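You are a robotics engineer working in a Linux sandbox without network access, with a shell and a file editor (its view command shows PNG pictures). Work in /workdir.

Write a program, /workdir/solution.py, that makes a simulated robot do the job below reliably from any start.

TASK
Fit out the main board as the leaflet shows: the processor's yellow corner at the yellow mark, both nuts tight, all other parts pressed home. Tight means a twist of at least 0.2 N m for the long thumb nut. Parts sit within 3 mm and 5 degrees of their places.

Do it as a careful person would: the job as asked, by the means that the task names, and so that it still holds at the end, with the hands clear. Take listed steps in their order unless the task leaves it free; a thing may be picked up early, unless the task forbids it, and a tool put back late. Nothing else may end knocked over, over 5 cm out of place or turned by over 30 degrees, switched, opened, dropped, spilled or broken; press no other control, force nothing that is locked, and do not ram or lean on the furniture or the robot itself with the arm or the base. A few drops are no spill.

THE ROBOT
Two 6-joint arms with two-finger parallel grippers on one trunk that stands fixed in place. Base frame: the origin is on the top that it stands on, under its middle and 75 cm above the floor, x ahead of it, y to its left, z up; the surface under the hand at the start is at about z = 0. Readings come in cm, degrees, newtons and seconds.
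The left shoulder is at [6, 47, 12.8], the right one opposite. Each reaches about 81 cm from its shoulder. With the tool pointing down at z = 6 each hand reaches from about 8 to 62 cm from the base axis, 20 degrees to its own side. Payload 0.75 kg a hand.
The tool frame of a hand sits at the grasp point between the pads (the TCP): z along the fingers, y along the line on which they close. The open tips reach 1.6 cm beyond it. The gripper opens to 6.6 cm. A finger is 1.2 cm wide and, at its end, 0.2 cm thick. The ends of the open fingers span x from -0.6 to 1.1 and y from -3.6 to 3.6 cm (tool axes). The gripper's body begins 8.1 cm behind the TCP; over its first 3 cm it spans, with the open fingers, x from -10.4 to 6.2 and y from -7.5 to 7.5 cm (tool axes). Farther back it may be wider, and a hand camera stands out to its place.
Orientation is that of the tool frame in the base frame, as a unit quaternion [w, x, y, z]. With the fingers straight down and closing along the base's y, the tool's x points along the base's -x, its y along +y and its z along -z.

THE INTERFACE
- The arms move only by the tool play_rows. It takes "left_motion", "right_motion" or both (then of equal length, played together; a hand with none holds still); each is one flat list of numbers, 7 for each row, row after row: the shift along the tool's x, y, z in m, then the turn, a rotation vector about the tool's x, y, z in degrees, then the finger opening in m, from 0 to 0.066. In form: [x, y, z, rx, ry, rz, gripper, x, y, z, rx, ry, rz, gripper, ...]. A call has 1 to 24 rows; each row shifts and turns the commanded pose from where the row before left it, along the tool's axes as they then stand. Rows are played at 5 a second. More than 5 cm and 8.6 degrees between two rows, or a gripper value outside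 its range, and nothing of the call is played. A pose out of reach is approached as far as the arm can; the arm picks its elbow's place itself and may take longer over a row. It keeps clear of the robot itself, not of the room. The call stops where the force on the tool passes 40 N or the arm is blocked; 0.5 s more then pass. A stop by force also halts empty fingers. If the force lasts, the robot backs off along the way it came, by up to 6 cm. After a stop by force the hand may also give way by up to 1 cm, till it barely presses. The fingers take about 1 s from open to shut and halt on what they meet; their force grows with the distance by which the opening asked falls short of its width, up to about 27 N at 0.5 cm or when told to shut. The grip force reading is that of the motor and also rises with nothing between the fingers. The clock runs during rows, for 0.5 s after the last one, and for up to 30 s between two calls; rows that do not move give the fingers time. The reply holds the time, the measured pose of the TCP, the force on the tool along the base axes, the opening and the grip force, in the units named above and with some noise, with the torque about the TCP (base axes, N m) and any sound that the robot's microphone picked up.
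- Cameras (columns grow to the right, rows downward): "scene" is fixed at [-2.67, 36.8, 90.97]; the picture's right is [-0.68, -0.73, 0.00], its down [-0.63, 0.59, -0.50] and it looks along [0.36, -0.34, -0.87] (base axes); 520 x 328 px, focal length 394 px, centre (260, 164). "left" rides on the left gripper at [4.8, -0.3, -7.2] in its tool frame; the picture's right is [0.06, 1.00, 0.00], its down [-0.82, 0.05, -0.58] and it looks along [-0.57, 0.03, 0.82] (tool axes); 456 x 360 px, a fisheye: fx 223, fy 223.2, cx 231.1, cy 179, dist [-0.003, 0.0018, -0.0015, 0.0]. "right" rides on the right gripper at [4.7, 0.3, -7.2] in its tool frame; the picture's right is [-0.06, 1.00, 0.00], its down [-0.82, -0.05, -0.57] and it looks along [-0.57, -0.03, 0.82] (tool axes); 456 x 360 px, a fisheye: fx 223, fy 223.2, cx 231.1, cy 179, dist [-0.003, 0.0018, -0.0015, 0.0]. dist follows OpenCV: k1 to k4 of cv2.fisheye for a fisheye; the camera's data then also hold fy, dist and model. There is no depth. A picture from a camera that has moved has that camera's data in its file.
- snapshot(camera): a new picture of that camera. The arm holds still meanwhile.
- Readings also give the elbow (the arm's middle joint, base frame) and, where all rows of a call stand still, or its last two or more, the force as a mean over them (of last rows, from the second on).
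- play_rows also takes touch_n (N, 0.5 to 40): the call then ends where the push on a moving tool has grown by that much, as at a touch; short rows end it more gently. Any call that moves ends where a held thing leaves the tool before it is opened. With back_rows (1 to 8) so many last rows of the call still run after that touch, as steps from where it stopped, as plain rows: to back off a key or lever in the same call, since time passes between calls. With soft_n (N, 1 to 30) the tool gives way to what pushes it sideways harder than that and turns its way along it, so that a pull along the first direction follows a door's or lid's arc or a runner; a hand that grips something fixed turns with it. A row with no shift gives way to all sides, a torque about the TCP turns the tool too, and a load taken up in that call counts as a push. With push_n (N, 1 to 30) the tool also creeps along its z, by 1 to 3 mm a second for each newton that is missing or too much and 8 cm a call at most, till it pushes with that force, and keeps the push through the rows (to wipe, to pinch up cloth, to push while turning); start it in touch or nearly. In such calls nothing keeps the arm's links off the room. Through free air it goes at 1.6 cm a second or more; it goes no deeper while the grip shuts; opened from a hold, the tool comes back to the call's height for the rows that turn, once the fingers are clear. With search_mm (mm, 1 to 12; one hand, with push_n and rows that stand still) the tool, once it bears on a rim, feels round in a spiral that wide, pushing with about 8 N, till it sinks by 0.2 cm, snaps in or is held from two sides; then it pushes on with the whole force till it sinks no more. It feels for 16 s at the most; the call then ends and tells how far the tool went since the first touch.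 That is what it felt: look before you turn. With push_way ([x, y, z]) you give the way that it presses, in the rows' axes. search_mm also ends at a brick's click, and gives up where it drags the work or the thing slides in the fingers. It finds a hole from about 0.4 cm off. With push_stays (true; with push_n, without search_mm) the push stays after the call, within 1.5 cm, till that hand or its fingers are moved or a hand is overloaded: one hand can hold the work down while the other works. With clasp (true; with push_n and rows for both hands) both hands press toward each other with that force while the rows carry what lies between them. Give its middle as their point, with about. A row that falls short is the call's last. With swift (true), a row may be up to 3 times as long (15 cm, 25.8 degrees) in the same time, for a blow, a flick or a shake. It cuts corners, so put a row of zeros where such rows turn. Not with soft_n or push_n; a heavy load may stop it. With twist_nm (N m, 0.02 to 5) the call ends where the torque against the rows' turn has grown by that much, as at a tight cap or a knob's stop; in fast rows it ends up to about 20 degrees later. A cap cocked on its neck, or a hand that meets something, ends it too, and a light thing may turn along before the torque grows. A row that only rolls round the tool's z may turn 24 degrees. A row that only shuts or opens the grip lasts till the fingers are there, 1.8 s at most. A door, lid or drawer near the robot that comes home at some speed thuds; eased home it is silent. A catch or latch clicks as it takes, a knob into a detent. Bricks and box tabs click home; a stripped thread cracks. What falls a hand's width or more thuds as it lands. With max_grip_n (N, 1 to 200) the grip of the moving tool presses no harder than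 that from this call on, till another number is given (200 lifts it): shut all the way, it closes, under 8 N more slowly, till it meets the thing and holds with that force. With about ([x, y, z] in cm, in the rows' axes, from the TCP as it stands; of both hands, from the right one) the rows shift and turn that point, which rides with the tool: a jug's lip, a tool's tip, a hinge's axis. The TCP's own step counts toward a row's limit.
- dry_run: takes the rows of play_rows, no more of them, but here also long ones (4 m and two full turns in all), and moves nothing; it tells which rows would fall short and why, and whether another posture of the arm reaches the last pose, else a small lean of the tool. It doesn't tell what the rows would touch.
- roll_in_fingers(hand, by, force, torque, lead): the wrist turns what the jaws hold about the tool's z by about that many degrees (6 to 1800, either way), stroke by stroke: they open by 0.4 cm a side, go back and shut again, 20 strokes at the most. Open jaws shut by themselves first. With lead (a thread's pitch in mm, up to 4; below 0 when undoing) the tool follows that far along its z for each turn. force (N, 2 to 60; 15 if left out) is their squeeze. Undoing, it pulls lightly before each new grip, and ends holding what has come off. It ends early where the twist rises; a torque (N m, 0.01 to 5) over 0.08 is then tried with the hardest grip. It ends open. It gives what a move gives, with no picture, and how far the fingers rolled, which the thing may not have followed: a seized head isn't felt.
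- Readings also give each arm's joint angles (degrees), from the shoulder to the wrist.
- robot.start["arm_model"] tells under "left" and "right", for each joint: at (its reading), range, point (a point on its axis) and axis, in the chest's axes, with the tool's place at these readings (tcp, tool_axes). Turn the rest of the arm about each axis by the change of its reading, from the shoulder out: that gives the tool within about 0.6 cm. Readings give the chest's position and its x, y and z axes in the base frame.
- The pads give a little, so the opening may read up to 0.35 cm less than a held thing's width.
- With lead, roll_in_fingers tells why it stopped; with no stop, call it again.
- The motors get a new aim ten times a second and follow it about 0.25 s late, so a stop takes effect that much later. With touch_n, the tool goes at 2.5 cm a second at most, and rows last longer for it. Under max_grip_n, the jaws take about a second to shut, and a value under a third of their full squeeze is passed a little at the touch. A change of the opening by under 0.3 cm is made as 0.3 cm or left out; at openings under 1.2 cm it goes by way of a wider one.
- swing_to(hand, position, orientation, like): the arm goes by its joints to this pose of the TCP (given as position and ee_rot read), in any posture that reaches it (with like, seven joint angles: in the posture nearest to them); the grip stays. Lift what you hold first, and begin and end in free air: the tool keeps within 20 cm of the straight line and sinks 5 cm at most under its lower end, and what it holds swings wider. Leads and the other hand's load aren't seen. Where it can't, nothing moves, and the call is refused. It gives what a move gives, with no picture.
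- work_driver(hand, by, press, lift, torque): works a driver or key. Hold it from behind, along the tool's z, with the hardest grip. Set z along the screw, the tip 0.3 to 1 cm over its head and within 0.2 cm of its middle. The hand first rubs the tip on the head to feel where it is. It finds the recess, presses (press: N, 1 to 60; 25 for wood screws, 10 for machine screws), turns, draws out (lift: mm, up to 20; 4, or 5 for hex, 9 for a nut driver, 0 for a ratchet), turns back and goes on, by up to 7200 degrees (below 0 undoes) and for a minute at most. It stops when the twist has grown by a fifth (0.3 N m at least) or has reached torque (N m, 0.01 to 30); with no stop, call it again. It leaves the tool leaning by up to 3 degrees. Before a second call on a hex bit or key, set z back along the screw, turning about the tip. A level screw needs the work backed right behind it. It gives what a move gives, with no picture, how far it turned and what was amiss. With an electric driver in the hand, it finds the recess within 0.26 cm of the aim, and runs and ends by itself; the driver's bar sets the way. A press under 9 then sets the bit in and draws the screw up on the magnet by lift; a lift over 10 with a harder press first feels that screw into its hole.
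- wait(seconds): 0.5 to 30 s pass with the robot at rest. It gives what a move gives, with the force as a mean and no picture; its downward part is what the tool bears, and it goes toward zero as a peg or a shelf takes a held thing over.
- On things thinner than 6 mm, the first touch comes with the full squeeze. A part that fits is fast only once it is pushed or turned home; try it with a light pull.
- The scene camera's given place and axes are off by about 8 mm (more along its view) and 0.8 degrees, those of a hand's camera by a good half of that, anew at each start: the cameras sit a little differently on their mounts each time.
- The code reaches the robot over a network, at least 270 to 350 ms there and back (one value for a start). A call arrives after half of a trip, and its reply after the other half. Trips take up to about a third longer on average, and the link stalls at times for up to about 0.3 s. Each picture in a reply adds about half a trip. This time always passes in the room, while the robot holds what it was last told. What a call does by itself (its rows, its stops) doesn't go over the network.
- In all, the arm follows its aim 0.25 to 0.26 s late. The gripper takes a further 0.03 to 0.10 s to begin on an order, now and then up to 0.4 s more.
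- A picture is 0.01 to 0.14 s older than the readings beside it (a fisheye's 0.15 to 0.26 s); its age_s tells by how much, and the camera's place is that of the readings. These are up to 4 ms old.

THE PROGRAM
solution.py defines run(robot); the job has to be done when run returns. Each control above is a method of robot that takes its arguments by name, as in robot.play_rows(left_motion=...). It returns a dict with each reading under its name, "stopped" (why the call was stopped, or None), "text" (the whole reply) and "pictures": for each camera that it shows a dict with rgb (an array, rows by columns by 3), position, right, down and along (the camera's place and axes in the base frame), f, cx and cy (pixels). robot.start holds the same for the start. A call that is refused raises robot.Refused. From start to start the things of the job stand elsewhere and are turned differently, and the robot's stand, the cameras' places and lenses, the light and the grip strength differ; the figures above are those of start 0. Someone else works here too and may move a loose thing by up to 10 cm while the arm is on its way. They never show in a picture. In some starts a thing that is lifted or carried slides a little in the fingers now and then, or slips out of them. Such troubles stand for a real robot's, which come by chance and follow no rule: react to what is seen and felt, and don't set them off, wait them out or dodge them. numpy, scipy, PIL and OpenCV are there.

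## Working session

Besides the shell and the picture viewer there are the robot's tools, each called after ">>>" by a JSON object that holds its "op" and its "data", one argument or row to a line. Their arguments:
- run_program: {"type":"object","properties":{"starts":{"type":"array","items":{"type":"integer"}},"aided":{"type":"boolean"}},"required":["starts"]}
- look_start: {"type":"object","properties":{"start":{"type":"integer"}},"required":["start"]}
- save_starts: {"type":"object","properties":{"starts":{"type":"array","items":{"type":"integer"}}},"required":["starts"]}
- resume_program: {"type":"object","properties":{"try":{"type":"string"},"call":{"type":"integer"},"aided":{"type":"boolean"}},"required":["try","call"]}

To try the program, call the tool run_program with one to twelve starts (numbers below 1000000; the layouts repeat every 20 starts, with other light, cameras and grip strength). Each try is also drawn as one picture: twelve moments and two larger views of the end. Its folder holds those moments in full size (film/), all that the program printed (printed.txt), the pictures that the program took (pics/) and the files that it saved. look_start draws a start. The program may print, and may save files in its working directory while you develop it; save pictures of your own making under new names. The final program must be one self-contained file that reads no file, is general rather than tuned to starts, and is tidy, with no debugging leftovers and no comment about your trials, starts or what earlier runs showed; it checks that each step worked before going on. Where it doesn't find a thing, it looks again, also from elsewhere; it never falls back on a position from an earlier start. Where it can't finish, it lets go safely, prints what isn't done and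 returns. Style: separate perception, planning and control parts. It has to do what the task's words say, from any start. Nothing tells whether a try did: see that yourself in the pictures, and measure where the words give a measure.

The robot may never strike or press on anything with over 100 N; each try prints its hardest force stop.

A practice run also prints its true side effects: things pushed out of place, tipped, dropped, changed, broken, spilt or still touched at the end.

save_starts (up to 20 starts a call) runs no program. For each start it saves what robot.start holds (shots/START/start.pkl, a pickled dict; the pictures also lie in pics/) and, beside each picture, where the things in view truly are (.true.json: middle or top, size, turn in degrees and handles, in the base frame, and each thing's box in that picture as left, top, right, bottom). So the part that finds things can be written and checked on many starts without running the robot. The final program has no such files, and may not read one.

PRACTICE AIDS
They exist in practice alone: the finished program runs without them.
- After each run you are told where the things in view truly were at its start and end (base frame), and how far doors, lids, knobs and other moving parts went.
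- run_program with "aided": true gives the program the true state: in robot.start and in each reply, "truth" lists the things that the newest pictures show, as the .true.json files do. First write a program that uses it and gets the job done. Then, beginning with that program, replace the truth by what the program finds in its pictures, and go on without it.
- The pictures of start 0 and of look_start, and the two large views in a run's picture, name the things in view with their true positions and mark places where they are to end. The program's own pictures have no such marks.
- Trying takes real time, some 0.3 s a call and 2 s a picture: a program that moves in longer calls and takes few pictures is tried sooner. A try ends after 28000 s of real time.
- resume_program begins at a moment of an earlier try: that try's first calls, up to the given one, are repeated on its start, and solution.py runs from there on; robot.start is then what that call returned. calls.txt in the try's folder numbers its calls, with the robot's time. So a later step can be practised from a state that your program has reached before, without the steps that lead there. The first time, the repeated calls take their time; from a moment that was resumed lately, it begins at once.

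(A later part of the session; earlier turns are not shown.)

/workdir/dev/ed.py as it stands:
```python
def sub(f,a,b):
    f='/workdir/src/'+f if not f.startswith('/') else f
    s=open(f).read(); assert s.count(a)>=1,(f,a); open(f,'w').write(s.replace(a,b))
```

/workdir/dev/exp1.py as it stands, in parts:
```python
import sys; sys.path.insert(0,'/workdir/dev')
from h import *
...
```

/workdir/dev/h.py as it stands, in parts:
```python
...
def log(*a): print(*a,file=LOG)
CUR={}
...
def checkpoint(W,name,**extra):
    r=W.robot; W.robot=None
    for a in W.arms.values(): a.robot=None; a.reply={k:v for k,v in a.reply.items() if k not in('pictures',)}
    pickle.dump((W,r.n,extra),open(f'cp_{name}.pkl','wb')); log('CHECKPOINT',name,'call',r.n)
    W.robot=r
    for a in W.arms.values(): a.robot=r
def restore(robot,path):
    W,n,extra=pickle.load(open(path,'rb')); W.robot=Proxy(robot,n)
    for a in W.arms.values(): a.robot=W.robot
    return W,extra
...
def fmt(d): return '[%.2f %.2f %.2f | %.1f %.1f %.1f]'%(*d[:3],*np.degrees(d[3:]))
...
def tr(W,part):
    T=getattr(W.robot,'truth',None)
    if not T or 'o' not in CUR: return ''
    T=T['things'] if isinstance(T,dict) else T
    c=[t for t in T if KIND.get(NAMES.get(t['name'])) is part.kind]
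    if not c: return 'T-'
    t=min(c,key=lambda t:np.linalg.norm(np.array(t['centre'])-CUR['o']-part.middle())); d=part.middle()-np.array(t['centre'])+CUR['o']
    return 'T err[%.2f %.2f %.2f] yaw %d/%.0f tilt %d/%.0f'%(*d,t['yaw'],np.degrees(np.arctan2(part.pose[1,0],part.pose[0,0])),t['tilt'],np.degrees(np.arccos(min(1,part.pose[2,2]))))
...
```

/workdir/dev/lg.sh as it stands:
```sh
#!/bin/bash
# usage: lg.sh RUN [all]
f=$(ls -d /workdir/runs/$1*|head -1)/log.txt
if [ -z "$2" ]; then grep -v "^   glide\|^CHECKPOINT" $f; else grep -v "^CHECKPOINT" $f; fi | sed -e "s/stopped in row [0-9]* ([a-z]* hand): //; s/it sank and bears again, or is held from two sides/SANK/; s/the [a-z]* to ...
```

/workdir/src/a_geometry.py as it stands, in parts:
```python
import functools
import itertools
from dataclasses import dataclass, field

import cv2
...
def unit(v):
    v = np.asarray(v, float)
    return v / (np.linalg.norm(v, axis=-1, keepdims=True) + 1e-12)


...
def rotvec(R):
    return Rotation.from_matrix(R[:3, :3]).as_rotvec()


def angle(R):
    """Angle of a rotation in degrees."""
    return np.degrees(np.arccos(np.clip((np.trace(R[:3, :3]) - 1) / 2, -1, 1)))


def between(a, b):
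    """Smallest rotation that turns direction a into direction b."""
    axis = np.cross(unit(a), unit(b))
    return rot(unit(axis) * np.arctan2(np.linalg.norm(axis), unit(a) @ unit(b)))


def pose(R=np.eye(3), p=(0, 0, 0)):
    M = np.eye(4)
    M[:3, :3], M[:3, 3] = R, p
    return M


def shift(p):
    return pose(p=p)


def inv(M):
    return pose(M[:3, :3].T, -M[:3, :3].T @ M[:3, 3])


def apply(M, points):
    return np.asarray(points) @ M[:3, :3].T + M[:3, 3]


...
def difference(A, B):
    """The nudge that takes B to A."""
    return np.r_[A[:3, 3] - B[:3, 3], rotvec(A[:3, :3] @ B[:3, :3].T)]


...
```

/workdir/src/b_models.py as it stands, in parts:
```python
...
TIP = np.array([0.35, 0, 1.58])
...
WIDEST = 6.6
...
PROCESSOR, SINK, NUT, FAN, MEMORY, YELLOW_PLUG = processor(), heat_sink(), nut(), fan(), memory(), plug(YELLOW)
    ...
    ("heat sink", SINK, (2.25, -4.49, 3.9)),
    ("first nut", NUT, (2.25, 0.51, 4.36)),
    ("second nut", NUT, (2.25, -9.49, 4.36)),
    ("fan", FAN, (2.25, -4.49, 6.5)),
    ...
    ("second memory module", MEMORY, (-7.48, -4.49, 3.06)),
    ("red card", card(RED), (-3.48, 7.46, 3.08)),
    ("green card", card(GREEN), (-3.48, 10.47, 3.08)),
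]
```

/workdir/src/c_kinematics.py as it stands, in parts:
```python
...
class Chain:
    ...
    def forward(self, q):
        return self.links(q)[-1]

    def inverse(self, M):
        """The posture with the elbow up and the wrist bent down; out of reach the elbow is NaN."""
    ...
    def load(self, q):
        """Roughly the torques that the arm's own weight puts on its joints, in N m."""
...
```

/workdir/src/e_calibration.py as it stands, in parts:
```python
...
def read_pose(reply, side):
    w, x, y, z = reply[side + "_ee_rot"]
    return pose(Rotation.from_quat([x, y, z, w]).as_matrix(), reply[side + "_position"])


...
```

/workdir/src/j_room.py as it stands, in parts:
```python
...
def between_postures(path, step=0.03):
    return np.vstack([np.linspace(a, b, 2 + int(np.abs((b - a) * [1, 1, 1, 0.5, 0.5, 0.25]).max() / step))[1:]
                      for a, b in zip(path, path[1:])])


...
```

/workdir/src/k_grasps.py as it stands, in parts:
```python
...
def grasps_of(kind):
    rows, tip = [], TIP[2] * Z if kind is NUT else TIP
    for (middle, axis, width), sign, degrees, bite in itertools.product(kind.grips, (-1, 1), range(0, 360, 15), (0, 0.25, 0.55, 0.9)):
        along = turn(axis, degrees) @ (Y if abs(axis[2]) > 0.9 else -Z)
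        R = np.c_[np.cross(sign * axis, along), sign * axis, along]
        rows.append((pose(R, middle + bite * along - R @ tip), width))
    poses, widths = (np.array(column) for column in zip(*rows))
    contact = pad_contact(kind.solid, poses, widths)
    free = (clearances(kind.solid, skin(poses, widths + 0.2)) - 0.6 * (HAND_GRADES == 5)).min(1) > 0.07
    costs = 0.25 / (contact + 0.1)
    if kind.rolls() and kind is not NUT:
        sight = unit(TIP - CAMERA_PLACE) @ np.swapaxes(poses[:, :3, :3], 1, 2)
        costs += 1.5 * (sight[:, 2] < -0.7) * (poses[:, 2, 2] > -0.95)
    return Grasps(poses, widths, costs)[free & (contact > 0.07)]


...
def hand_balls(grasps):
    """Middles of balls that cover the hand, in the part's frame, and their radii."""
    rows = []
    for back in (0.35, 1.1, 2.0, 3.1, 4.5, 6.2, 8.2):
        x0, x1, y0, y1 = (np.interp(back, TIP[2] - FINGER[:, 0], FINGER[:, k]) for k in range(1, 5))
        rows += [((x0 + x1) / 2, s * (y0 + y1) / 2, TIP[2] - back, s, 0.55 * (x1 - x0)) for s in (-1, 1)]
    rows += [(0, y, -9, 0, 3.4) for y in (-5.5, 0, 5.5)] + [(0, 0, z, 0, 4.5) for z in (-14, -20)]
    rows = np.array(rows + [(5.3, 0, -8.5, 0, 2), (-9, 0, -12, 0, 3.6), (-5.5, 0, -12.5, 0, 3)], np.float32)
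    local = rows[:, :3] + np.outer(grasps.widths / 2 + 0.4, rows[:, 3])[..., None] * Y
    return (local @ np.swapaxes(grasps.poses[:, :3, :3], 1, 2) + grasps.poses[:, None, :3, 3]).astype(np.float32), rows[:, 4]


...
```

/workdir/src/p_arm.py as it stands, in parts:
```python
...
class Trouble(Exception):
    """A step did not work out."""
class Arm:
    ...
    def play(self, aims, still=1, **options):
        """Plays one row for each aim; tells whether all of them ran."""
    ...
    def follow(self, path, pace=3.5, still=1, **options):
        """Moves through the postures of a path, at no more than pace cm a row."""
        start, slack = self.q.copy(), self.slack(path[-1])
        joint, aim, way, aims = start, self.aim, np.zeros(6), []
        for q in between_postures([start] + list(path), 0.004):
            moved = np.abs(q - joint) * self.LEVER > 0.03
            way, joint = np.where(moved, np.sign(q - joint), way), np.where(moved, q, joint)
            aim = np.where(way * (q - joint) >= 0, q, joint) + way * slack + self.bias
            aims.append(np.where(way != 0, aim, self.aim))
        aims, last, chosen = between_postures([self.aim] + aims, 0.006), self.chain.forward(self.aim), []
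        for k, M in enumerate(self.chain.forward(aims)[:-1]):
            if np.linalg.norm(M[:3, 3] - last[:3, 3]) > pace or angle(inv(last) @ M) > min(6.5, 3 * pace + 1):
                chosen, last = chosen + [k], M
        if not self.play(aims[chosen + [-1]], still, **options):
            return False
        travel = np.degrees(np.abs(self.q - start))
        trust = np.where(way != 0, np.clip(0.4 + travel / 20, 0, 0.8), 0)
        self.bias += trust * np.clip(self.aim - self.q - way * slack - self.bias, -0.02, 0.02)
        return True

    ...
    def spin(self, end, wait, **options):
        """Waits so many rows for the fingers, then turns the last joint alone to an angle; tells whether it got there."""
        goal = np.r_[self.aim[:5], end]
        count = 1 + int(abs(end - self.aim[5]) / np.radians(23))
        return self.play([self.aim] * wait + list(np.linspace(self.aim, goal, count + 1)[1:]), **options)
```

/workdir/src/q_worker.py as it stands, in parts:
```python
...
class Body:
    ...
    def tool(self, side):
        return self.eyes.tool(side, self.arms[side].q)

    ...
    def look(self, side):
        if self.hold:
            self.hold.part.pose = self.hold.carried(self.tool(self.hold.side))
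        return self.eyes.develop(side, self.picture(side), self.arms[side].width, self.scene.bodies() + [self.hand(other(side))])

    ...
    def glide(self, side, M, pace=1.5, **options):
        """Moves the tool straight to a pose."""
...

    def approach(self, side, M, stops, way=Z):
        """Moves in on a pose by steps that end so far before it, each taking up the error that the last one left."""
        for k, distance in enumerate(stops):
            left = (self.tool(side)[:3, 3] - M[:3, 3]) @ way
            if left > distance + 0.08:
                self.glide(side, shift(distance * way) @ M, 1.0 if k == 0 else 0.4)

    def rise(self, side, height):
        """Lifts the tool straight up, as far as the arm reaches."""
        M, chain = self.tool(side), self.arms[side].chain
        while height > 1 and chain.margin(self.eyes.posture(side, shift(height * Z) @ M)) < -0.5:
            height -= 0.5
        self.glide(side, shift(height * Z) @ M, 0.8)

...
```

View /workdir/start0/pics/000_scene.png

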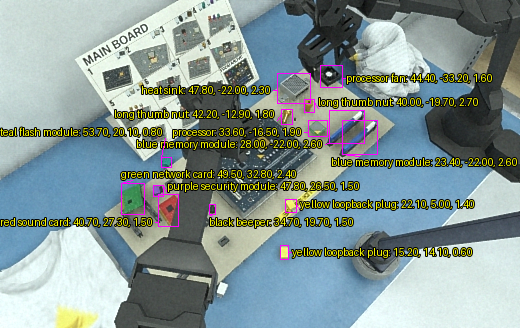

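```bash
cd /workdir; cat dev/fr.py; cat dev/st.py; python - <<'E'
import sys; sys.path.insert(0,'/workdir/dev')
from ed import sub
sub('p_arm.py','''            aims.append(np.where(way != 0, aim, self.aim))''','''            aims.append(np.where(way != 0, aim, start + self.bias))''')
sub('p_arm.py','''        goal = np.r_[self.aim[:5], end]
        count = 1 + int(abs(end - self.aim[5]) / np.radians(23))
        return self.play([self.aim] * wait + list(np.linspace(self.aim, goal, count + 1)[1:]), **options)''','''        start = self.q + self.bias
        count = 1 + int(abs(end - start[5]) / np.radians(23))
        return self.play([start] * wait + list(np.linspace(start, np.r_[start[:5], end], count + 1)[1:]), **options)''')
sub('q_worker.py','''    def approach(self, side, M, stops, way=Z):''','''    def trim(self, side, M, joints=(3, 4)):
        """Takes up the last error of the fingertips' place with a few joints; the shoulder's friction makes it too coarse for that."""
        arm, goal, joints = self.arms[side], M @ shift(TIP), list(joints)
        weights = np.array([1, 1, 2 in joints, 2, 2, 2])
        errors = weights * [difference(goal, T @ shift(TIP)) for T in self.eyes.tool(side, arm.q + 1e-3 * np.eye(7, 6)[joints + [6]])]
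        step = np.linalg.lstsq((errors[-1] - errors[:-1]).T / 1e-3, errors[-1], rcond=None)[0]
        if not arm.follow([arm.q + step @ np.eye(6)[joints]], 0.3):
            raise Trouble("the hand was stopped")

    def approach(self, side, M, stops, way=Z):''')
E
cat > solution.py <<'E'
import sys; sys.path.insert(0,'/workdir/dev')
from h import *
@guarded
def run(robot):
    W,x=restore(robot,'/workdir/runs/019_start1/cp_screw.pkl'); CUR['W']=W; site=CUR['site']=x['site']
    side=W.hold.side; arm=W.arms[side]; low,high=arm.chain.low[5]+0.15,arm.chain.high[5]-0.15
    def goal(height,off=0):
        M=W.tool(side); return pose(between(M[:3,2],-Z)@M[:3,:3],site[:3,3]+(height+TIP[2])*Z)@shift([-off,0,0])
    def err(G): return difference(W.tool(side)@shift(TIP),G@shift(TIP))
    def centre(height,off=0):
        for k in range(5):
            G=goal(height,off); e=err(G)
            if abs(e[2])>0.45 or np.degrees(np.linalg.norm(e[3:]))>2: W.glide(side,G,0.4)
            elif abs(e[2])>0.1: W.trim(side,G,(2,3,4)); log('   trim3',fmt(err(G)))
            elif np.linalg.norm(e[:2])>0.06: W.trim(side,G); log('   trim2',fmt(err(G)))
            else: break
    log('bias',np.degrees(arm.bias),fmt(err(goal(2.7))))
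    W.glide(side,goal(apply(W.tool(side),TIP[2]*Z)[2]-site[2,3]-0.1),0.4)
    for stroke in range(10):
        arm.opening=2.15
        ok=arm.spin(high,3,twist_nm=0.12); log('  grip',arm.reply[side+'_grip_force'],tr(W,W.hold.part))
        if not ok: break
        arm.opening=3.2; arm.spin(low,3); centre(2.75)
    checkpoint(W,'down',site=site)
    arm.opening=3.2; arm.spin(0 if arm.q[5]>0 else arm.q[5],3); centre(2.75,0.25); W.look(side)
    arm.opening=0; arm.spin(arm.q[5],4)
    for k in range(12):
        a=arm.aim+np.radians([0,0,0,0,0,2 if k<6 else 5]); arm.play([a],3); log('  tw q6 %.2f e %.2f'%(np.degrees(arm.q[5]),np.degrees(arm.aim[5]-arm.q[5])),arm.reply[side+'_ft_torque'],arm.width,arm.reply[side+'_grip_force'],fmt(err(goal(2.75,0.25))))
        if arm.reply['stopped']: break
    arm.opening=3.2; arm.spin(arm.q[5],3); W.rise(side,3); W.look(side); log(tr(W,W.hold.part))
E
```

```text
import pickle,glob,sys,numpy as np
np.set_printoptions(precision=3,suppress=True,linewidth=200)
for run in sorted(sum([glob.glob(f'/workdir/runs/{a}*/follow.pkl') for a in sys.argv[1:]],[])):
  f=open(run,'rb'); R=[]
  while 1:
    try: R.append(pickle.load(f))
    except EOFError: break
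  for side in ('left','right'):
    r=[x for x in R if x[1]==side]
    if len(r)<15: continue
    dq=np.degrees([x[5]-x[2] for x in r]); e=np.degrees([x[4]-x[5] for x in r]); L=np.array([x[7] for x in r]); last=np.degrees([x[3][-1]-x[3][0] for x in r])
    way=np.sign(np.where(np.abs(last)>0.1,last,dq)); out=[]
    for j in range(6):
        m=np.abs(dq[:,j])>0.3; l=L[m,j]; w=way[m,j]
        A=np.c_[np.ones(m.sum()),w] if j not in (1,) else np.c_[np.ones(m.sum()),w,l-5,w*(l-5)]
        k=np.linalg.lstsq(A,e[m,j],rcond=None)[0]; res=A@k-e[m,j]; out.append(f'{np.round(k,2)} r{1.48*np.median(np.abs(res)):.2f}')
    print(run[14:26],side[0],len(r),' '.join(out))
"""pickling of program state, kinds by reference"""
from tp import *
import copyreg,eng
KINDS=[k for _,k,_ in STEPS]
def kind_at(i): return KINDS[i]
copyreg.pickle(Kind,lambda k:(kind_at,(KINDS.index(k),)))
def lens_of(f,c,k,shape): return Lens(dict(f=f[0],fy=f[1],cx=c[0],cy=c[1],dist=k[:-1][::-1],rgb=np.zeros(shape)))
copyreg.pickle(Lens,lambda L:(lens_of,(L.f,L.c,L.k,(L.height,L.width))))
```

>>> {"op": "resume_program", "data": {
  "try": "019_start1",
  "call": 104,
  "aided": true
}}

```text
start 1: the program ran to its end; ended at 417 s after 65 calls; force stops 0; side effects: none; picture: runs/020_start1/film.png
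truly, at the start (base frame, cm): processor middle [33.6, -16.5, 1.9], turned -90.0 degrees; heat sink middle [49.2, -29.5, 2.3], turned 105.0 degrees; processor fan middle [37.5, -28.5, 1.6], turned -90.0 degrees; long thumb nut middle [41.1, -12.3, 1.8], turned 82.0 degrees; blue memory module middle [28.0, -22.0, 2.6], turned -90.0 degrees; long thumb nut middle [38.0, -17.3, 1.8], turned -148.0 degrees; blue memory module middle [23.4, -22.0, 2.6], turned -90.0 degrees; green network card middle [37.5, 34.5, 1.6], turned -168.0 degrees; red sound card middle [37.7, 24.8, 2.0], turned 88.0 degrees; chipset cooler middle [49.9, 25.9, 1.9], turned -124.0 degrees; black beeper middle [41.3, 18.5, 1.5], turned -23.0 degrees; orange firmware module middle [31.0, 30.4, 1.5], turned 153.0 degrees; purple security module middle [50.8, 31.8, 1.5], turned -177.0 degrees; teal flash module middle [55.0, 22.2, 0.7], turned 94.0 degrees; yellow loopback plug middle [21.2, 32.0, 1.4], turned 0.0 degrees; yellow loopback plug middle [21.5, 24.8, 1.4], turned -117.0 degrees
truly, at the end (base frame, cm): heat sink middle [39.7, -1.5, 5.4], turned 90.0 degrees; processor fan middle [37.5, -28.5, 1.6], turned -90.0 degrees; long thumb nut middle [41.1, -12.3, 1.8], turned 82.0 degrees; blue memory module middle [28.0, -22.0, 2.6], turned -90.0 degrees; long thumb nut middle [39.7, 3.6, 6.3], turned -93.0 degrees; blue memory module middle [23.4, -22.0, 2.6], turned -90.0 degrees; green network card middle [37.5, 34.5, 1.6], turned -168.0 degrees; red sound card middle [37.7, 24.8, 2.0], turned 88.0 degrees; chipset cooler middle [49.9, 25.9, 1.9], turned -124.0 degrees; black beeper middle [41.4, 18.5, 1.5], turned -23.0 degrees; orange firmware module middle [31.0, 30.4, 1.5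], turned 152.0 degrees; purple security module middle [50.8, 31.8, 1.5], turned -178.0 degrees; teal flash module middle [55.0, 22.2, 0.7], turned 94.0 degrees; yellow loopback plug middle [21.2, 32.0, 1.4], turned 0.0 degrees; yellow loopback plug middle [21.5, 24.8, 1.4], turned -117.0 degrees; white loopback plug middle [30.8, 36.2, 1.4], turned -73.0 degrees
```

```bash
cd /workdir; W=220 dev/lg.sh 020 all
```

```text
bias [ 0.086 -1.588 -0.074 -0.076 -0.2    0.033] [0.06 -0.20 -0.50 | -4.0 -1.9 -0.0]
   glide 105 err [0.03 -0.07 0.04 | -0.5 -0.1 -0.3] F [-12.4  16.3  -3.6]
   [106] {twist_nm: 0.12}   
   spun True q6 166 e 0.43 [-0.04  0.04  3.72] w 2.16 [-0.2 -0.2 -4. ] [-0.14, 0.02, 0.01]
  grip 23.8 T err[-0.12 0.10 0.98] yaw 146/-150 tilt 0/1
   spun True q6 -166 e -0.69 [-0.07  0.14  3.58] w 3.24 [ 3.8 -5.6 -2.5] [-0.07, -0.18, 0.0]
   glide 108 err [-0.11 0.20 -0.21 | 0.1 0.4 0.2] F [-13.5  17.2  -5.5]
   trim3 [0.05 0.05 0.16 | -0.2 0.1 -0.0]
   trim3 [0.01 -0.02 0.09 | -0.5 0.1 0.0]
   [111] {twist_nm: 0.12}   
   spun True q6 166 e 0.17 [0.01 0.   4.41] w 2.26 [-2.7  5.1 -0.5] [-0.26, -0.18, 0.06]
  grip 5.1 T err[-0.12 0.10 1.08] yaw -174/-150 tilt 0/1
   spun True q6 -166 e -0.69 [0.04 0.09 4.59] w 3.16 [ 3.3 -4.8  0.5] [0.28, 0.05, -0.01]
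   trim3 [0.05 0.06 -0.03 | -0.2 -0.0 0.0]
   trim2 [0.04 0.06 -0.03 | -0.2 -0.0 0.1]
   trim2 [0.03 0.07 -0.03 | -0.2 -0.0 0.0]
   trim2 [-0.03 0.04 -0.01 | -0.4 0.1 0.0]
   [117] {twist_nm: 0.12}   
   spun True q6 166 e 0.24 [-0.07  0.06  4.48] w 2.26 [ 1.8 -1.6  0.7] [0.11, 0.08, 0.03]
  grip 4.9 T err[-0.12 0.10 1.08] yaw -130/-150 tilt 0/1
   spun True q6 -166 e -0.20 [-0.08  0.01  4.6 ] w 3.28 [ 10.3 -12.5   3.5] [0.34, 0.15, 0.01]
   trim3 [-0.05 0.01 0.21 | -0.6 0.1 0.0]
   trim3 [-0.05 0.01 0.20 | -0.6 0.1 0.0]
   trim3 [-0.04 0.01 0.20 | -0.6 0.1 -0.0]
   trim3 [-0.04 0.01 0.20 | -0.6 0.1 -0.0]
   trim3 [0.01 -0.05 -0.02 | -0.8 -0.1 0.0]
   [124] {twist_nm: 0.12}   
   spun True q6 166 e 0.51 [ 0.05 -0.02  4.24] w 2.26 [-2.7  3.8  0.1] [-0.02, -0.04, 0.04]
  grip 5.4 T err[-0.12 0.10 1.18] yaw -84/-150 tilt 0/1
   spun True q6 -166 e -0.47 [0.16 0.07 3.99] w 3.28 [-5.6  8.2 -4.8] [-0.24, -0.35, -0.03]
   trim3 [0.11 0.03 -0.31 | -0.8 -0.2 0.1]
   trim3 [-0.07 -0.02 -0.04 | -0.9 0.3 -0.0]
   trim2 [-0.03 -0.04 -0.01 | -1.0 0.2 0.0]
   [129] {twist_nm: 0.12}   
   spun True q6 166 e 0.28 [0.01 0.05 4.23] w 2.26 [-7.7  9.   0.5] [-0.22, -0.24, 0.03]
  grip 6.4 T err[-0.12 0.10 1.28] yaw -40/-150 tilt 0/1
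   spun True q6 -166 e -0.21 [-0.01  0.05  4.13] w 3.26 [-6.9  7.7 -4.4] [-0.31, -0.16, -0.06]
   trim3 [-0.01 0.09 -0.10 | -0.9 0.1 -0.0]
   trim2 [-0.02 -0.00 -0.07 | -1.2 0.2 0.1]
   [133] {twist_nm: 0.12}   
   spun True q6 166 e 0.46 [-0.    0.03  4.21] w 2.26 [ 13.  -16.9   4.7] [0.4, 0.21, 0.06]
  grip 4.5 T err[-0.12 0.10 1.38] yaw 5/-150 tilt 0/1
   spun True q6 -166 e -0.39 [ 0.03 -0.04  4.2 ] w 3.28 [ 2.4 -5.5 -0.7] [-0.07, -0.08, -0.01]
   trim3 [-0.01 -0.02 0.01 | -1.2 0.1 0.2]
   [136] {twist_nm: 0.12}   
   spun True q6 166 e -0.09 [ 0.07 -0.07  4.34] w 2.26 [ 2.1 -5.5 -0.3] [0.21, 0.0, 0.04]
  grip 6.6 T err[-0.12 0.10 1.48] yaw 47/-150 tilt 0/1
   spun True q6 -166 e -0.51 [ 0.13 -0.14  4.38] w 3.28 [ 0.7 -0.8 -2.9] [-0.37, -0.14, -0.02]
   trim2 [-0.03 0.03 0.08 | -1.3 0.1 -0.0]
   [139] {twist_nm: 0.12}   
   spun True q6 166 e 0.39 [ 0.14 -0.03  4.34] w 2.26 [ 12.  -14.3   0.7] [0.23, 0.29, 0.07]
  grip 4.7 T err[-0.02 0.00 1.48] yaw -85/-150 tilt 0/1
   spun True q6 -166 e -0.37 [ 0.15 -0.06  4.33] w 3.28 [ 1.6 -1.  -0.7] [0.2, 0.17, 0.0]
   trim2 [0.03 -0.10 -0.07 | -1.9 -0.0 0.1]
   trim2 [0.02 -0.07 -0.09 | -1.9 0.1 -0.0]
   trim2 [-0.03 -0.01 -0.17 | -1.7 0.1 0.0]
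   trim3 [-0.13 0.08 -0.14 | -1.5 0.4 -0.1]
   trim3 [0.02 0.00 0.04 | -1.6 0.1 -0.0]
   [146] {twist_nm: 0.12} the held thing left the tool; SYNC  
   spun False q6 -63 e 0.00 [-1.4  -0.52  4.48] w 2.06 [-4.1  5.7 -0.9] [-0.36, -0.13, 0.0]
  grip 1.3 T err[-0.02 0.00 1.48] yaw -86/-150 tilt 0/1
   spun True q6 -63 e 0.15 [-1.35 -0.68  4.77] w 3.16 [-2.1  2.7 -6.3] [-0.25, -0.22, 0.01]
   trim3 [-1.04 -0.66 0.55 | -0.1 -2.8 -0.7]
   glide 149 err [0.23 -0.16 1.04 | -1.0 -1.5 -0.0] F [-14.7  18.2  -3.2]
   glide 150 err [0.18 -0.08 0.49 | -0.3 -0.3 0.1] F [-16.   20.   -4.9]
   glide 151 err [0.17 -0.03 0.45 | -0.4 -0.5 0.0] F [ 19.5 -24.9   2.5]
   glide 152 err [0.01 0.05 0.01 | 0.2 -0.1 0.0] F [-6.7  8.5  0.3]
   spun True q6 -61 e -0.10 [0.32 0.05 4.32] w 2.24 [  8.9 -11.6  -0.2] [0.32, 0.4, 0.0]
  tw q6 -60.23 e 1.10 [-0.37, -0.21, 0.19] 2.24 24.9 [0.08 0.02 -0.01 | 0.4 -0.2 -0.0]
  tw q6 -58.69 e 1.56 [-0.3, -0.39, 0.24] 2.24 25.3 [0.07 0.01 -0.00 | 0.2 -0.1 -0.0]
  tw q6 -57.04 e 1.92 [-0.36, -0.18, 0.31] 2.24 24.6 [0.08 0.01 0.01 | 0.2 0.0 -0.0]
  tw q6 -55.54 e 2.41 [0.25, 0.24, 0.45] 2.24 24.6 [0.08 0.01 0.01 | 0.1 -0.0 -0.0]
  tw q6 -53.82 e 2.69 [0.3, 0.26, 0.4] 2.24 25.7 [0.09 0.01 0.01 | 0.1 -0.0 0.0]
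  tw q6 -51.88 e 2.76 [0.3, 0.24, 0.46] 2.24 24.3 [0.09 0.01 0.01 | 0.1 -0.0 0.0]
  tw q6 -46.60 e 2.47 [0.32, 0.27, 0.4] 2.26 24.8 [0.12 -0.02 0.02 | -0.0 -0.1 -0.0]
  tw q6 -41.45 e 2.33 [0.34, 0.28, 0.37] 2.32 25.7 [0.15 -0.03 0.02 | -0.2 -0.3 -0.0]
  tw q6 -36.07 e 1.94 [-0.14, -0.06, 0.31] 2.36 24.9 [0.11 -0.01 0.03 | -0.1 -0.2 0.0]
  tw q6 -30.41 e 1.28 [0.17, 0.3, 0.25] 2.38 24.5 [0.06 0.00 0.04 | -0.1 -0.1 0.0]
  tw q6 -25.07 e 0.95 [0.24, 0.24, 0.23] 2.38 25.2 [0.04 -0.01 0.05 | -0.1 -0.2 0.0]
  tw q6 -19.79 e 0.66 [0.25, 0.24, 0.11] 2.36 24.4 [0.02 -0.00 0.05 | 0.0 -0.2 -0.0]
   spun True q6 -20 e -0.02 [ 0.26 -0.13  4.41] w 3.24 [ 1.3 -1.8 -3.3] [-0.26, -0.07, -0.02]
   glide 168 err [-0.03 0.02 -0.02 | 0.0 0.0 0.2] F [-14.7  19.2  -6.9]
T err[0.34 -0.17 3.53] yaw -93/-117 tilt 0/0
```

```bash
cd /workdir; cat runs/*/log.txt | grep -o "heard[^/]*" | sed 's/[0-9.]\+/N/g' | sort | uniq -c | sort -rn | head -20; cat runs/*/log.txt | grep -o "stopped in row[^;]*" | sed 's/[0-9.]\+/N/g' | sort | uniq -c | sort -rn | head; python dev/fr.py 018; W=200 dev/lg.sh 018_start3 | sed -n '/STEP 15/,$p' | head -50
```

```text
      6 heard: snap
      2 heard: snap 
      1 heard: pop
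      8 stopped in row N (left hand): it sank and bears again, or is held from two sides
      5 stopped in row N (left hand): the force on the tool passed its limit at N N (the readings are from after the stop)
      5 stopped in row N (left hand): the force on the tool changed by as much as was asked
      3 stopped in row N (left hand): the held thing left the tool
      2 stopped in row N (right hand): the held thing left the tool
      2 stopped in row N (right hand): it sank and bears again, or is held from two sides
      2 stopped in row N (left hand): the arm was blocked (arm near the robot's body)
018_start1/f l 27 [0.01 0.09] r0.20 [-0.92  0.6  -0.13  0.08] r0.19 [-0.36  0.4 ] r0.22 [-0.14  0.2 ] r0.14 [0.04 0.14] r0.24 [0.04 0.14] r0.18
018_start1/f r 39 [-0.02  0.08] r0.17 [-0.79  0.59 -0.18  0.12] r0.13 [-0.42  0.42] r0.26 [0.12 0.15] r0.20 [-0.08  0.18] r0.26 [0.01 0.19] r0.19
018_start3/f l 45 [-0.09  0.1 ] r0.14 [-0.54  0.62 -0.11  0.06] r0.37 [-0.46  0.51] r0.44 [0.01 0.12] r0.21 [0.   0.18] r0.28 [-0.03  0.25] r0.24
018_start3/f r 67 [0.01 0.05] r0.19 [-0.68  0.65 -0.21  0.08] r0.27 [-0.32  0.3 ] r0.37 [0.08 0.19] r0.22 [-0.07  0.12] r0.29 [0.03 0.13] r0.28
STEP 15 red card call 137 t 304.5 13:26:17
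  at [16.22 30.77  1.1 ] up [-0.05 -1.   -0.06] True
 > 137 pick l w1.8 t12 c7.8
  confirm True True  [0.00 0.02 -0.05 | -0.1 0.0 -0.0] T err[0.02 -0.02 -0.15] yaw 0/-54 tilt 94/93
  held  0.62 n 141  [0.10 0.00 -0.00 | 0.2 -0.6 0.0] w 1.68 T err[0.03 0.10 -0.10] yaw 3/-53 tilt 94/94
 > 146 hand  r w0.8 t45 c7.4
  held  0.81 n 139  [-0.02 -0.01 -0.04 | -0.1 0.5 0.1] w 1.68 T err[0.04 0.09 -0.00] yaw 112/90 tilt 101/101
  held  0.74 n 92  [-0.01 0.05 0.02 | 0.6 0.9 -0.4] w 0.70 T err[0.03 -0.03 0.15] yaw 112/91 tilt 101/101
 > 159 hand  l w0.8 t45 c3.8
  held  0.71 n 111  [0.01 -0.02 0.00 | 0.0 0.5 0.1] w 0.68 T err[0.05 -0.05 0.01] yaw 1/91 tilt 46/45
  held  0.85 n 47  [-0.01 0.04 -0.04 | 0.6 -0.6 0.1] w 0.68 T err[0.08 -0.02 0.12] yaw 1/91 tilt 46/44
 > 172 seat l w0.8 t1 c0.1
  held  0.69 n 57  [0.03 -0.00 -0.01 | -0.1 -0.3 0.0] w 0.68 T err[0.01 0.10 -0.14] yaw -90/-0 tilt 2/0
   push from [-0.06 -0.10 0.82 | -0.2 -0.0 -0.3]
   [178] {push_n: 9, search_mm: 4} SANK; SYNC  went: [0.11, -0.15, -0.38] / heard: snap
   pushed to [0.13 -0.31 0.05 | -0.9 -0.6 -0.1] True [ 0.1  0.3 -0.7]
  confirm True True  [-0.36 0.24 0.37 | 1.7 3.6 0.1] T err[-0.17 0.02 0.19] yaw -90/0 tilt 3/3
!! 181 red card: the part does not sit as it should
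  at [-3.57  6.92  6.19] up [-0.05  0.01  1.  ] True
 > 181 pick l w0.8 t3 c0.5
  confirm True True  [0.20 -0.04 -0.25 | -0.4 -0.5 -0.0] T err[0.00 0.00 -0.06] yaw -90/0 tilt 3/3
   [189] {left_motion: 7}   heard: pop
  held  0.55 n 71  [0.03 0.01 0.01 | 0.1 -1.5 0.3] w 0.68 T err[-0.02 0.06 -0.19] yaw -90/-0 tilt 2/4
 > 190 seat l w0.8 t2 c0.1
  held  0.56 n 73  [-0.01 -0.02 0.01 | -0.2 -0.2 -0.1] w 0.68 T err[0.02 0.08 -0.07] yaw -90/-0 tilt 2/0
   push from [0.04 0.02 0.75 | -0.1 -0.2 0.3]
   [195] {push_n: 9, search_mm: 4}   went: [-0.24, -0.39, -0.5]
   pushed to [-0.12 -0.52 -0.06 | -1.1 -1.6 0.8] False [-6.1  6.9  4.1]
   push from [-0.12 -0.52 -0.06 | -1.1 -1.6 0.8]
   [197] {push_n: 14}   
   pushed to [-0.03 -0.76 -0.11 | -2.4 -2.4 0.3] False [-4.8  7.8  3.3]
   push from [-0.03 -0.76 -0.11 | -2.4 -2.4 0.3]
   [199] {push_n: 20}   
   pushed to [0.06 -1.06 -0.17 | -4.2 -3.7 -0.6] False [-4.7  5.6  3.6]
   push from [0.06 -1.06 -0.17 | -4.2 -3.7 -0.6]
   [201] {push_n: 26}   
   pushed to [0.21 -1.20 -0.20 | -6.1 -5.3 -0.6] False [-1.3  1.8  7.1]
   push from [0.21 -1.20 -0.20 | -6.1 -5.3 -0.6]
   [203] {push_n: 30}   
   pushed to [0.36 -1.23 -0.19 | -7.9 -6.8 -0.8] False [-3.7  5.8  5.4]
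!! 204 red card: the part did not snap home
  held  0.47 n 70  [-0.07 0.04 -0.27 | 0.7 -7.7 -0.9] w 0.60 T err[-0.18 -0.32 -0.34] yaw -90/-0 tilt 5/7
 > 206 seat l w0.8 t10 c1.2
  held  0.49 n 71  [0.01 0.01 -0.03 | 0.2 0.2 -0.2] w 0.60 T err[-0.14 -0.26 -0.35] yaw -89/0 tilt 11/1
   push from [-0.02 0.06 0.59 | 0.4 0.2 0.1]
   [210] {push_n: 9, search_mm: 4}   went: [-0.25, 0.24, -0.33]
   pushed to [-0.33 0.37 -0.65 | -0.5 -0.8 0.7] False [ 1.5 -1.3  0. ]
   push from [-0.33 0.37 -0.65 | -0.5 -0.8 0.7]
   [212] {push_n: 14}   
   pushed to [-0.22 0.30 -0.66 | -2.1 -2.0 0.7] False [ 2.8 -4.   1.5]
```

```bash
cd /workdir; cat > dev/fr2.py <<'E'
import pickle,glob,sys,numpy as np
np.set_printoptions(precision=3,suppress=True,linewidth=200)
R=[]
for run in sorted(sum([glob.glob(f'/workdir/runs/{a}*/follow.pkl') for a in sys.argv[1:]],[])):
  f=open(run,'rb')
  while 1:
    try: R.append(pickle.load(f))
    except EOFError: break
r=R; print(len(r))
dq=np.degrees([x[5]-x[2] for x in r]); e=np.degrees([x[4]-x[5] for x in r]); L=np.array([x[7] for x in r]); last=np.degrees([x[3][-1]-x[3][0] for x in r])
way=np.sign(np.where(np.abs(last)>0.1,last,dq)); big=np.abs(dq).max(1)>8
for j in range(6):
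  for name,m in (('big',big&(np.abs(dq[:,j])>0.5)),('small',~big&(np.abs(dq[:,j])>0.2))):
    l=L[m,j]; w=way[m,j]
    A=np.c_[w,l,w*np.abs(l)] if j in (1,2,3,4) else np.c_[w]
    W=np.ones(m.sum())
    for it in range(8):
        k=np.linalg.lstsq(A*W[:,None],e[m,j]*W,rcond=None)[0]; res=A@k-e[m,j]; W=1/np.sqrt(1+(res/0.3)**2)
    print(j,name,m.sum(),k,'res %.2f'%(1.48*np.median(np.abs(res))),'load',np.percentile(l,[5,50,95]))
E
python dev/fr2.py 01 02
```

```text
236
0 big 78 [0.084] res 0.17 load [0. 0. 0.]
0 small 26 [0.121] res 0.18 load [0. 0. 0.]
1 big 82 [ 0.144 -0.158  0.095] res 0.23 load [3.057 6.759 8.414]
1 small 108 [ 0.109 -0.158  0.105] res 0.24 load [3.454 7.363 9.18 ]
2 big 81 [ 0.606 -0.144 -0.053] res 0.37 load [2.921 3.346 3.681]
2 small 125 [ 0.843 -0.125 -0.16 ] res 0.32 load [2.752 3.374 3.705]
3 big 76 [ 0.098 -0.587  0.158] res 0.17 load [-0.346 -0.006  0.315]
3 small 59 [ 0.08  -0.895  0.103] res 0.19 load [-0.525 -0.028  0.264]
4 big 80 [ 0.109 -0.684 -0.032] res 0.26 load [-0.309  0.003  0.262]
4 small 130 [ 0.147 -0.088  0.206] res 0.26 load [-0.197 -0.033  0.243]
5 big 81 [0.183] res 0.21 load [-0.024  0.001  0.022]
5 small 57 [0.121] res 0.32 load [-0.002  0.     0.006]
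```

```bash
cd /workdir; cat > src/p_arm.py <<'E'
# ======================================================================================
# Control: one arm
# ======================================================================================


class Trouble(Exception):
    """A step did not work out."""


class Arm:
    """Drives one arm through postures, allowing for the joints' sag and for the slack that their friction leaves."""

    LEVER = np.array([50, 50, 35, 20, 20, 5])
    STIFFNESS = np.array([300, 300, 260, 100, 90, 10])
    SAG = np.radians([0, 0.158, 0.135, 0.7, 0.5, 0])

    def __init__(self, robot, side, chain):
        self.robot, self.side, self.chain = robot, side, chain
        self.snapped = False
        self.read(robot.start)
        self.aim, self.bias, self.extra, self.way = self.q.copy(), np.zeros(6), np.zeros(6), np.zeros(6)
        self.opening = WIDEST

    def read(self, reply):
        self.reply = reply
        self.q = self.chain.inverse(read_pose(reply, self.side))
        self.width = reply[self.side + "_width"]
        for sound in re.findall("snap|pop", reply["text"].partition("heard")[2]):
            self.snapped = sound == "snap"

    def slack(self, q):
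        return np.radians([0.1, 0.13 + 0.1 * self.chain.load(q)[1], 0.38, 0.12, 0.14, 0.15])

    def neutral(self, q):
        """The aim that holds a posture with no joint about to slip."""
        return q + self.bias - self.SAG * self.chain.load(q)

    def rows(self, aims, still):
        rows, last = [], self.chain.forward(self.aim)
        for M in self.chain.forward(np.reshape(aims, (-1, 6))):
            step, last = inv(last) @ M, M
            rows.append(np.round([*step[:3, 3] / 100, *np.degrees(rotvec(step)), self.opening / 100], 8))
        return rows + [[0, 0, 0, 0, 0, 0, self.opening / 100]] * still

    def play(self, aims, still=1, **options):
        """Plays one row for each aim; tells whether all of them ran."""
        rows = self.rows(aims, still)
        for first in range(0, len(rows), 24):
            motion = [float(value) for row in rows[first:first + 24] for value in row]
            self.read(self.robot.play_rows(**{self.side + "_motion": motion}, **options))
            if self.reply["stopped"] or "out of reach" in self.reply["text"]:
                self.aim = self.q.copy()
                return False
        self.aim = np.array(aims[-1]) if len(aims) else self.aim
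        return True

    def follow(self, path, pace=3.5, **options):
        """Moves through the postures of a path, at no more than pace cm a row, and learns from how far it fell short."""
        start, slack = self.q.copy(), self.slack(path[-1])
        joint, way, leads = start, np.zeros(6), []
        postures = between_postures([start] + list(path), 0.004)
        for q in postures:
            moved = np.abs(q - joint) * self.LEVER > 0.03
            way, joint = np.where(moved, np.sign(q - joint), way), np.where(moved, q, joint)
            self.extra = self.extra * ((way == self.way) | (way == 0))
            leads.append(np.where(way * (q - joint) > 0, 0, joint - q) + way * (slack + self.extra))
        aims, last, chosen = between_postures([self.aim, *(self.neutral(postures) + leads)], 0.006), self.chain.forward(self.aim), []
        for k, M in enumerate(self.chain.forward(aims)[:-1]):
            if np.linalg.norm(M[:3, 3] - last[:3, 3]) > pace or angle(inv(last) @ M) > min(6.5, 3 * pace + 1):
                chosen, last = chosen + [k], M
        if not self.play(aims[chosen + [-1]], **options):
            return False
        short, far = np.clip(path[-1] - self.q, -0.02, 0.02) * (way != 0), np.abs(path[-1] - start) > 0.03
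        self.bias += 0.3 * short * far
        self.extra = np.clip(self.extra + np.where(far, 0.4, 0.6) * way * short, -0.6 * slack, 0.012)
        self.way = np.where(way != 0, way, self.way)
        return True

    def relax(self):
        """Commands the present pose outright: the arm stops bearing on anything, and its aim is known again."""
        self.aim = self.neutral(self.q)
        M = self.chain.forward(self.aim)
        x, y, z, w = Rotation.from_matrix(M[:3, :3]).as_quat().tolist()
        self.read(self.robot.swing_to(hand=self.side, position=M[:3, 3].tolist(), orientation=[w, x, y, z],
                                      like=self.reply[self.side + "_joint angles"]))

    def grip(self, opening):
        self.opening = opening
        self.play([], 2)

    def give(self, force):
        """How far the joints' aims must lead for the tool to push down with a force, and how far that takes its aim."""
        J = (self.chain.forward(self.q + 1e-4 * np.eye(6))[:, :3, 3] - self.chain.forward(self.q)[:3, 3]).T / 1e-4
        lead = -force * J[2] / 100 / self.STIFFNESS
        return lead, J @ lead

    def seek(self, radius):
        """Lowers what the hand holds and feels round for a hole, leaning against the outward slide of the soft joints."""
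        way = unit(self.give(9)[1] - 0.4 * Z) @ self.chain.forward(self.q)[:3, :3]
        self.play([], 4, push_n=9, push_way=way.tolist(), search_mm=radius)
        if not self.reply["stopped"]:
            self.relax()

    def bear(self, goal, force):
        """Heads for a posture, pushes straight down there and eases off again."""
        lead, rest = self.give(force)[0], self.neutral(goal)
        loaded = rest + lead + 0.5 * np.sign(lead) * self.slack(goal)
        self.play([*np.linspace(self.aim, rest, 3)[1:], *np.linspace(rest, loaded, 5)[1:], loaded, loaded, loaded, rest])

    def unwind(self, end):
        """Gives the fingers time, then turns the last joint alone to an angle."""
        start = self.neutral(self.q)
        count = 1 + int(abs(end - start[5]) / np.radians(23))
        self.play([start] * 3 + list(np.linspace(start, np.r_[start[:5], end], count + 1)[1:]))

    def twist(self, postures, torque):
        """Gives the fingers time, then goes through postures; tells whether the twist rose to the torque on the way."""
        aims = self.neutral(postures)
        return not self.play([aims[0]] * 3 + list(aims[1:]), twist_nm=torque) and "left the tool" not in self.reply["text"]
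E
python - <<'E'
import sys; sys.path.insert(0,'/workdir/dev')
from ed import sub
sub('a_geometry.py','import itertools\n','import itertools\nimport re\n')
sub('b_models.py','(2.25, 0.51, 4.36)','(2.25, 0.51, 4.4)'); sub('b_models.py','(2.25, -9.49, 4.36)','(2.25, -9.49, 4.4)')
sub('b_models.py','(-3.48, 7.46, 3.08)','(-3.48, 7.46, 3.15)'); sub('b_models.py','(-3.48, 10.47, 3.08)','(-3.48, 10.47, 3.15)')
sub('k_grasps.py','''    rows, tip = [], TIP[2] * Z if kind is NUT else TIP
''','''    rows = []
''')
sub('k_grasps.py','R @ tip)','R @ TIP)')
E
grep -n "stopped" runs/0*/log.txt | grep -i "torque\|twist" | head -3; grep -rn "twist" runs/018*/log.txt | head -3
```

```text
runs/014_start0/log.txt:25:chest axes: [[1.0, 0.0, 0.0001], [0.0, 1.0, 0.0], [-0.0001, 0.0, 1.0]] ['stopped', 'text', 'time_s', 'left_position', 'left_ee_rot', 'left_force', 'left_mean force', 'left_ft_torque', 'left_width', 'left_grip_force', 'left_joint angles', 'left_elbow', 'right_position', 'right_ee_rot', 'right_force', 'right_mean force', 'right_ft_torque', 'right_width', 'right_grip_force', 'right_joint angles', 'right_elbow', "left joints allow a turn about the tool's z of", 'chest position', 'chest axes', 'pictures']
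runs/019_start1/log.txt:62:   [127] play_rows {'left_motion': 19, 'twist_nm': 0.3} stopped in row 7 (left hand): the held thing left the tool; SYNC  
runs/020_start1/log.txt:59:   [146] play_rows {'left_motion': 19, 'twist_nm': 0.12} stopped in row 8 (left hand): the held thing left the tool; SYNC  
```

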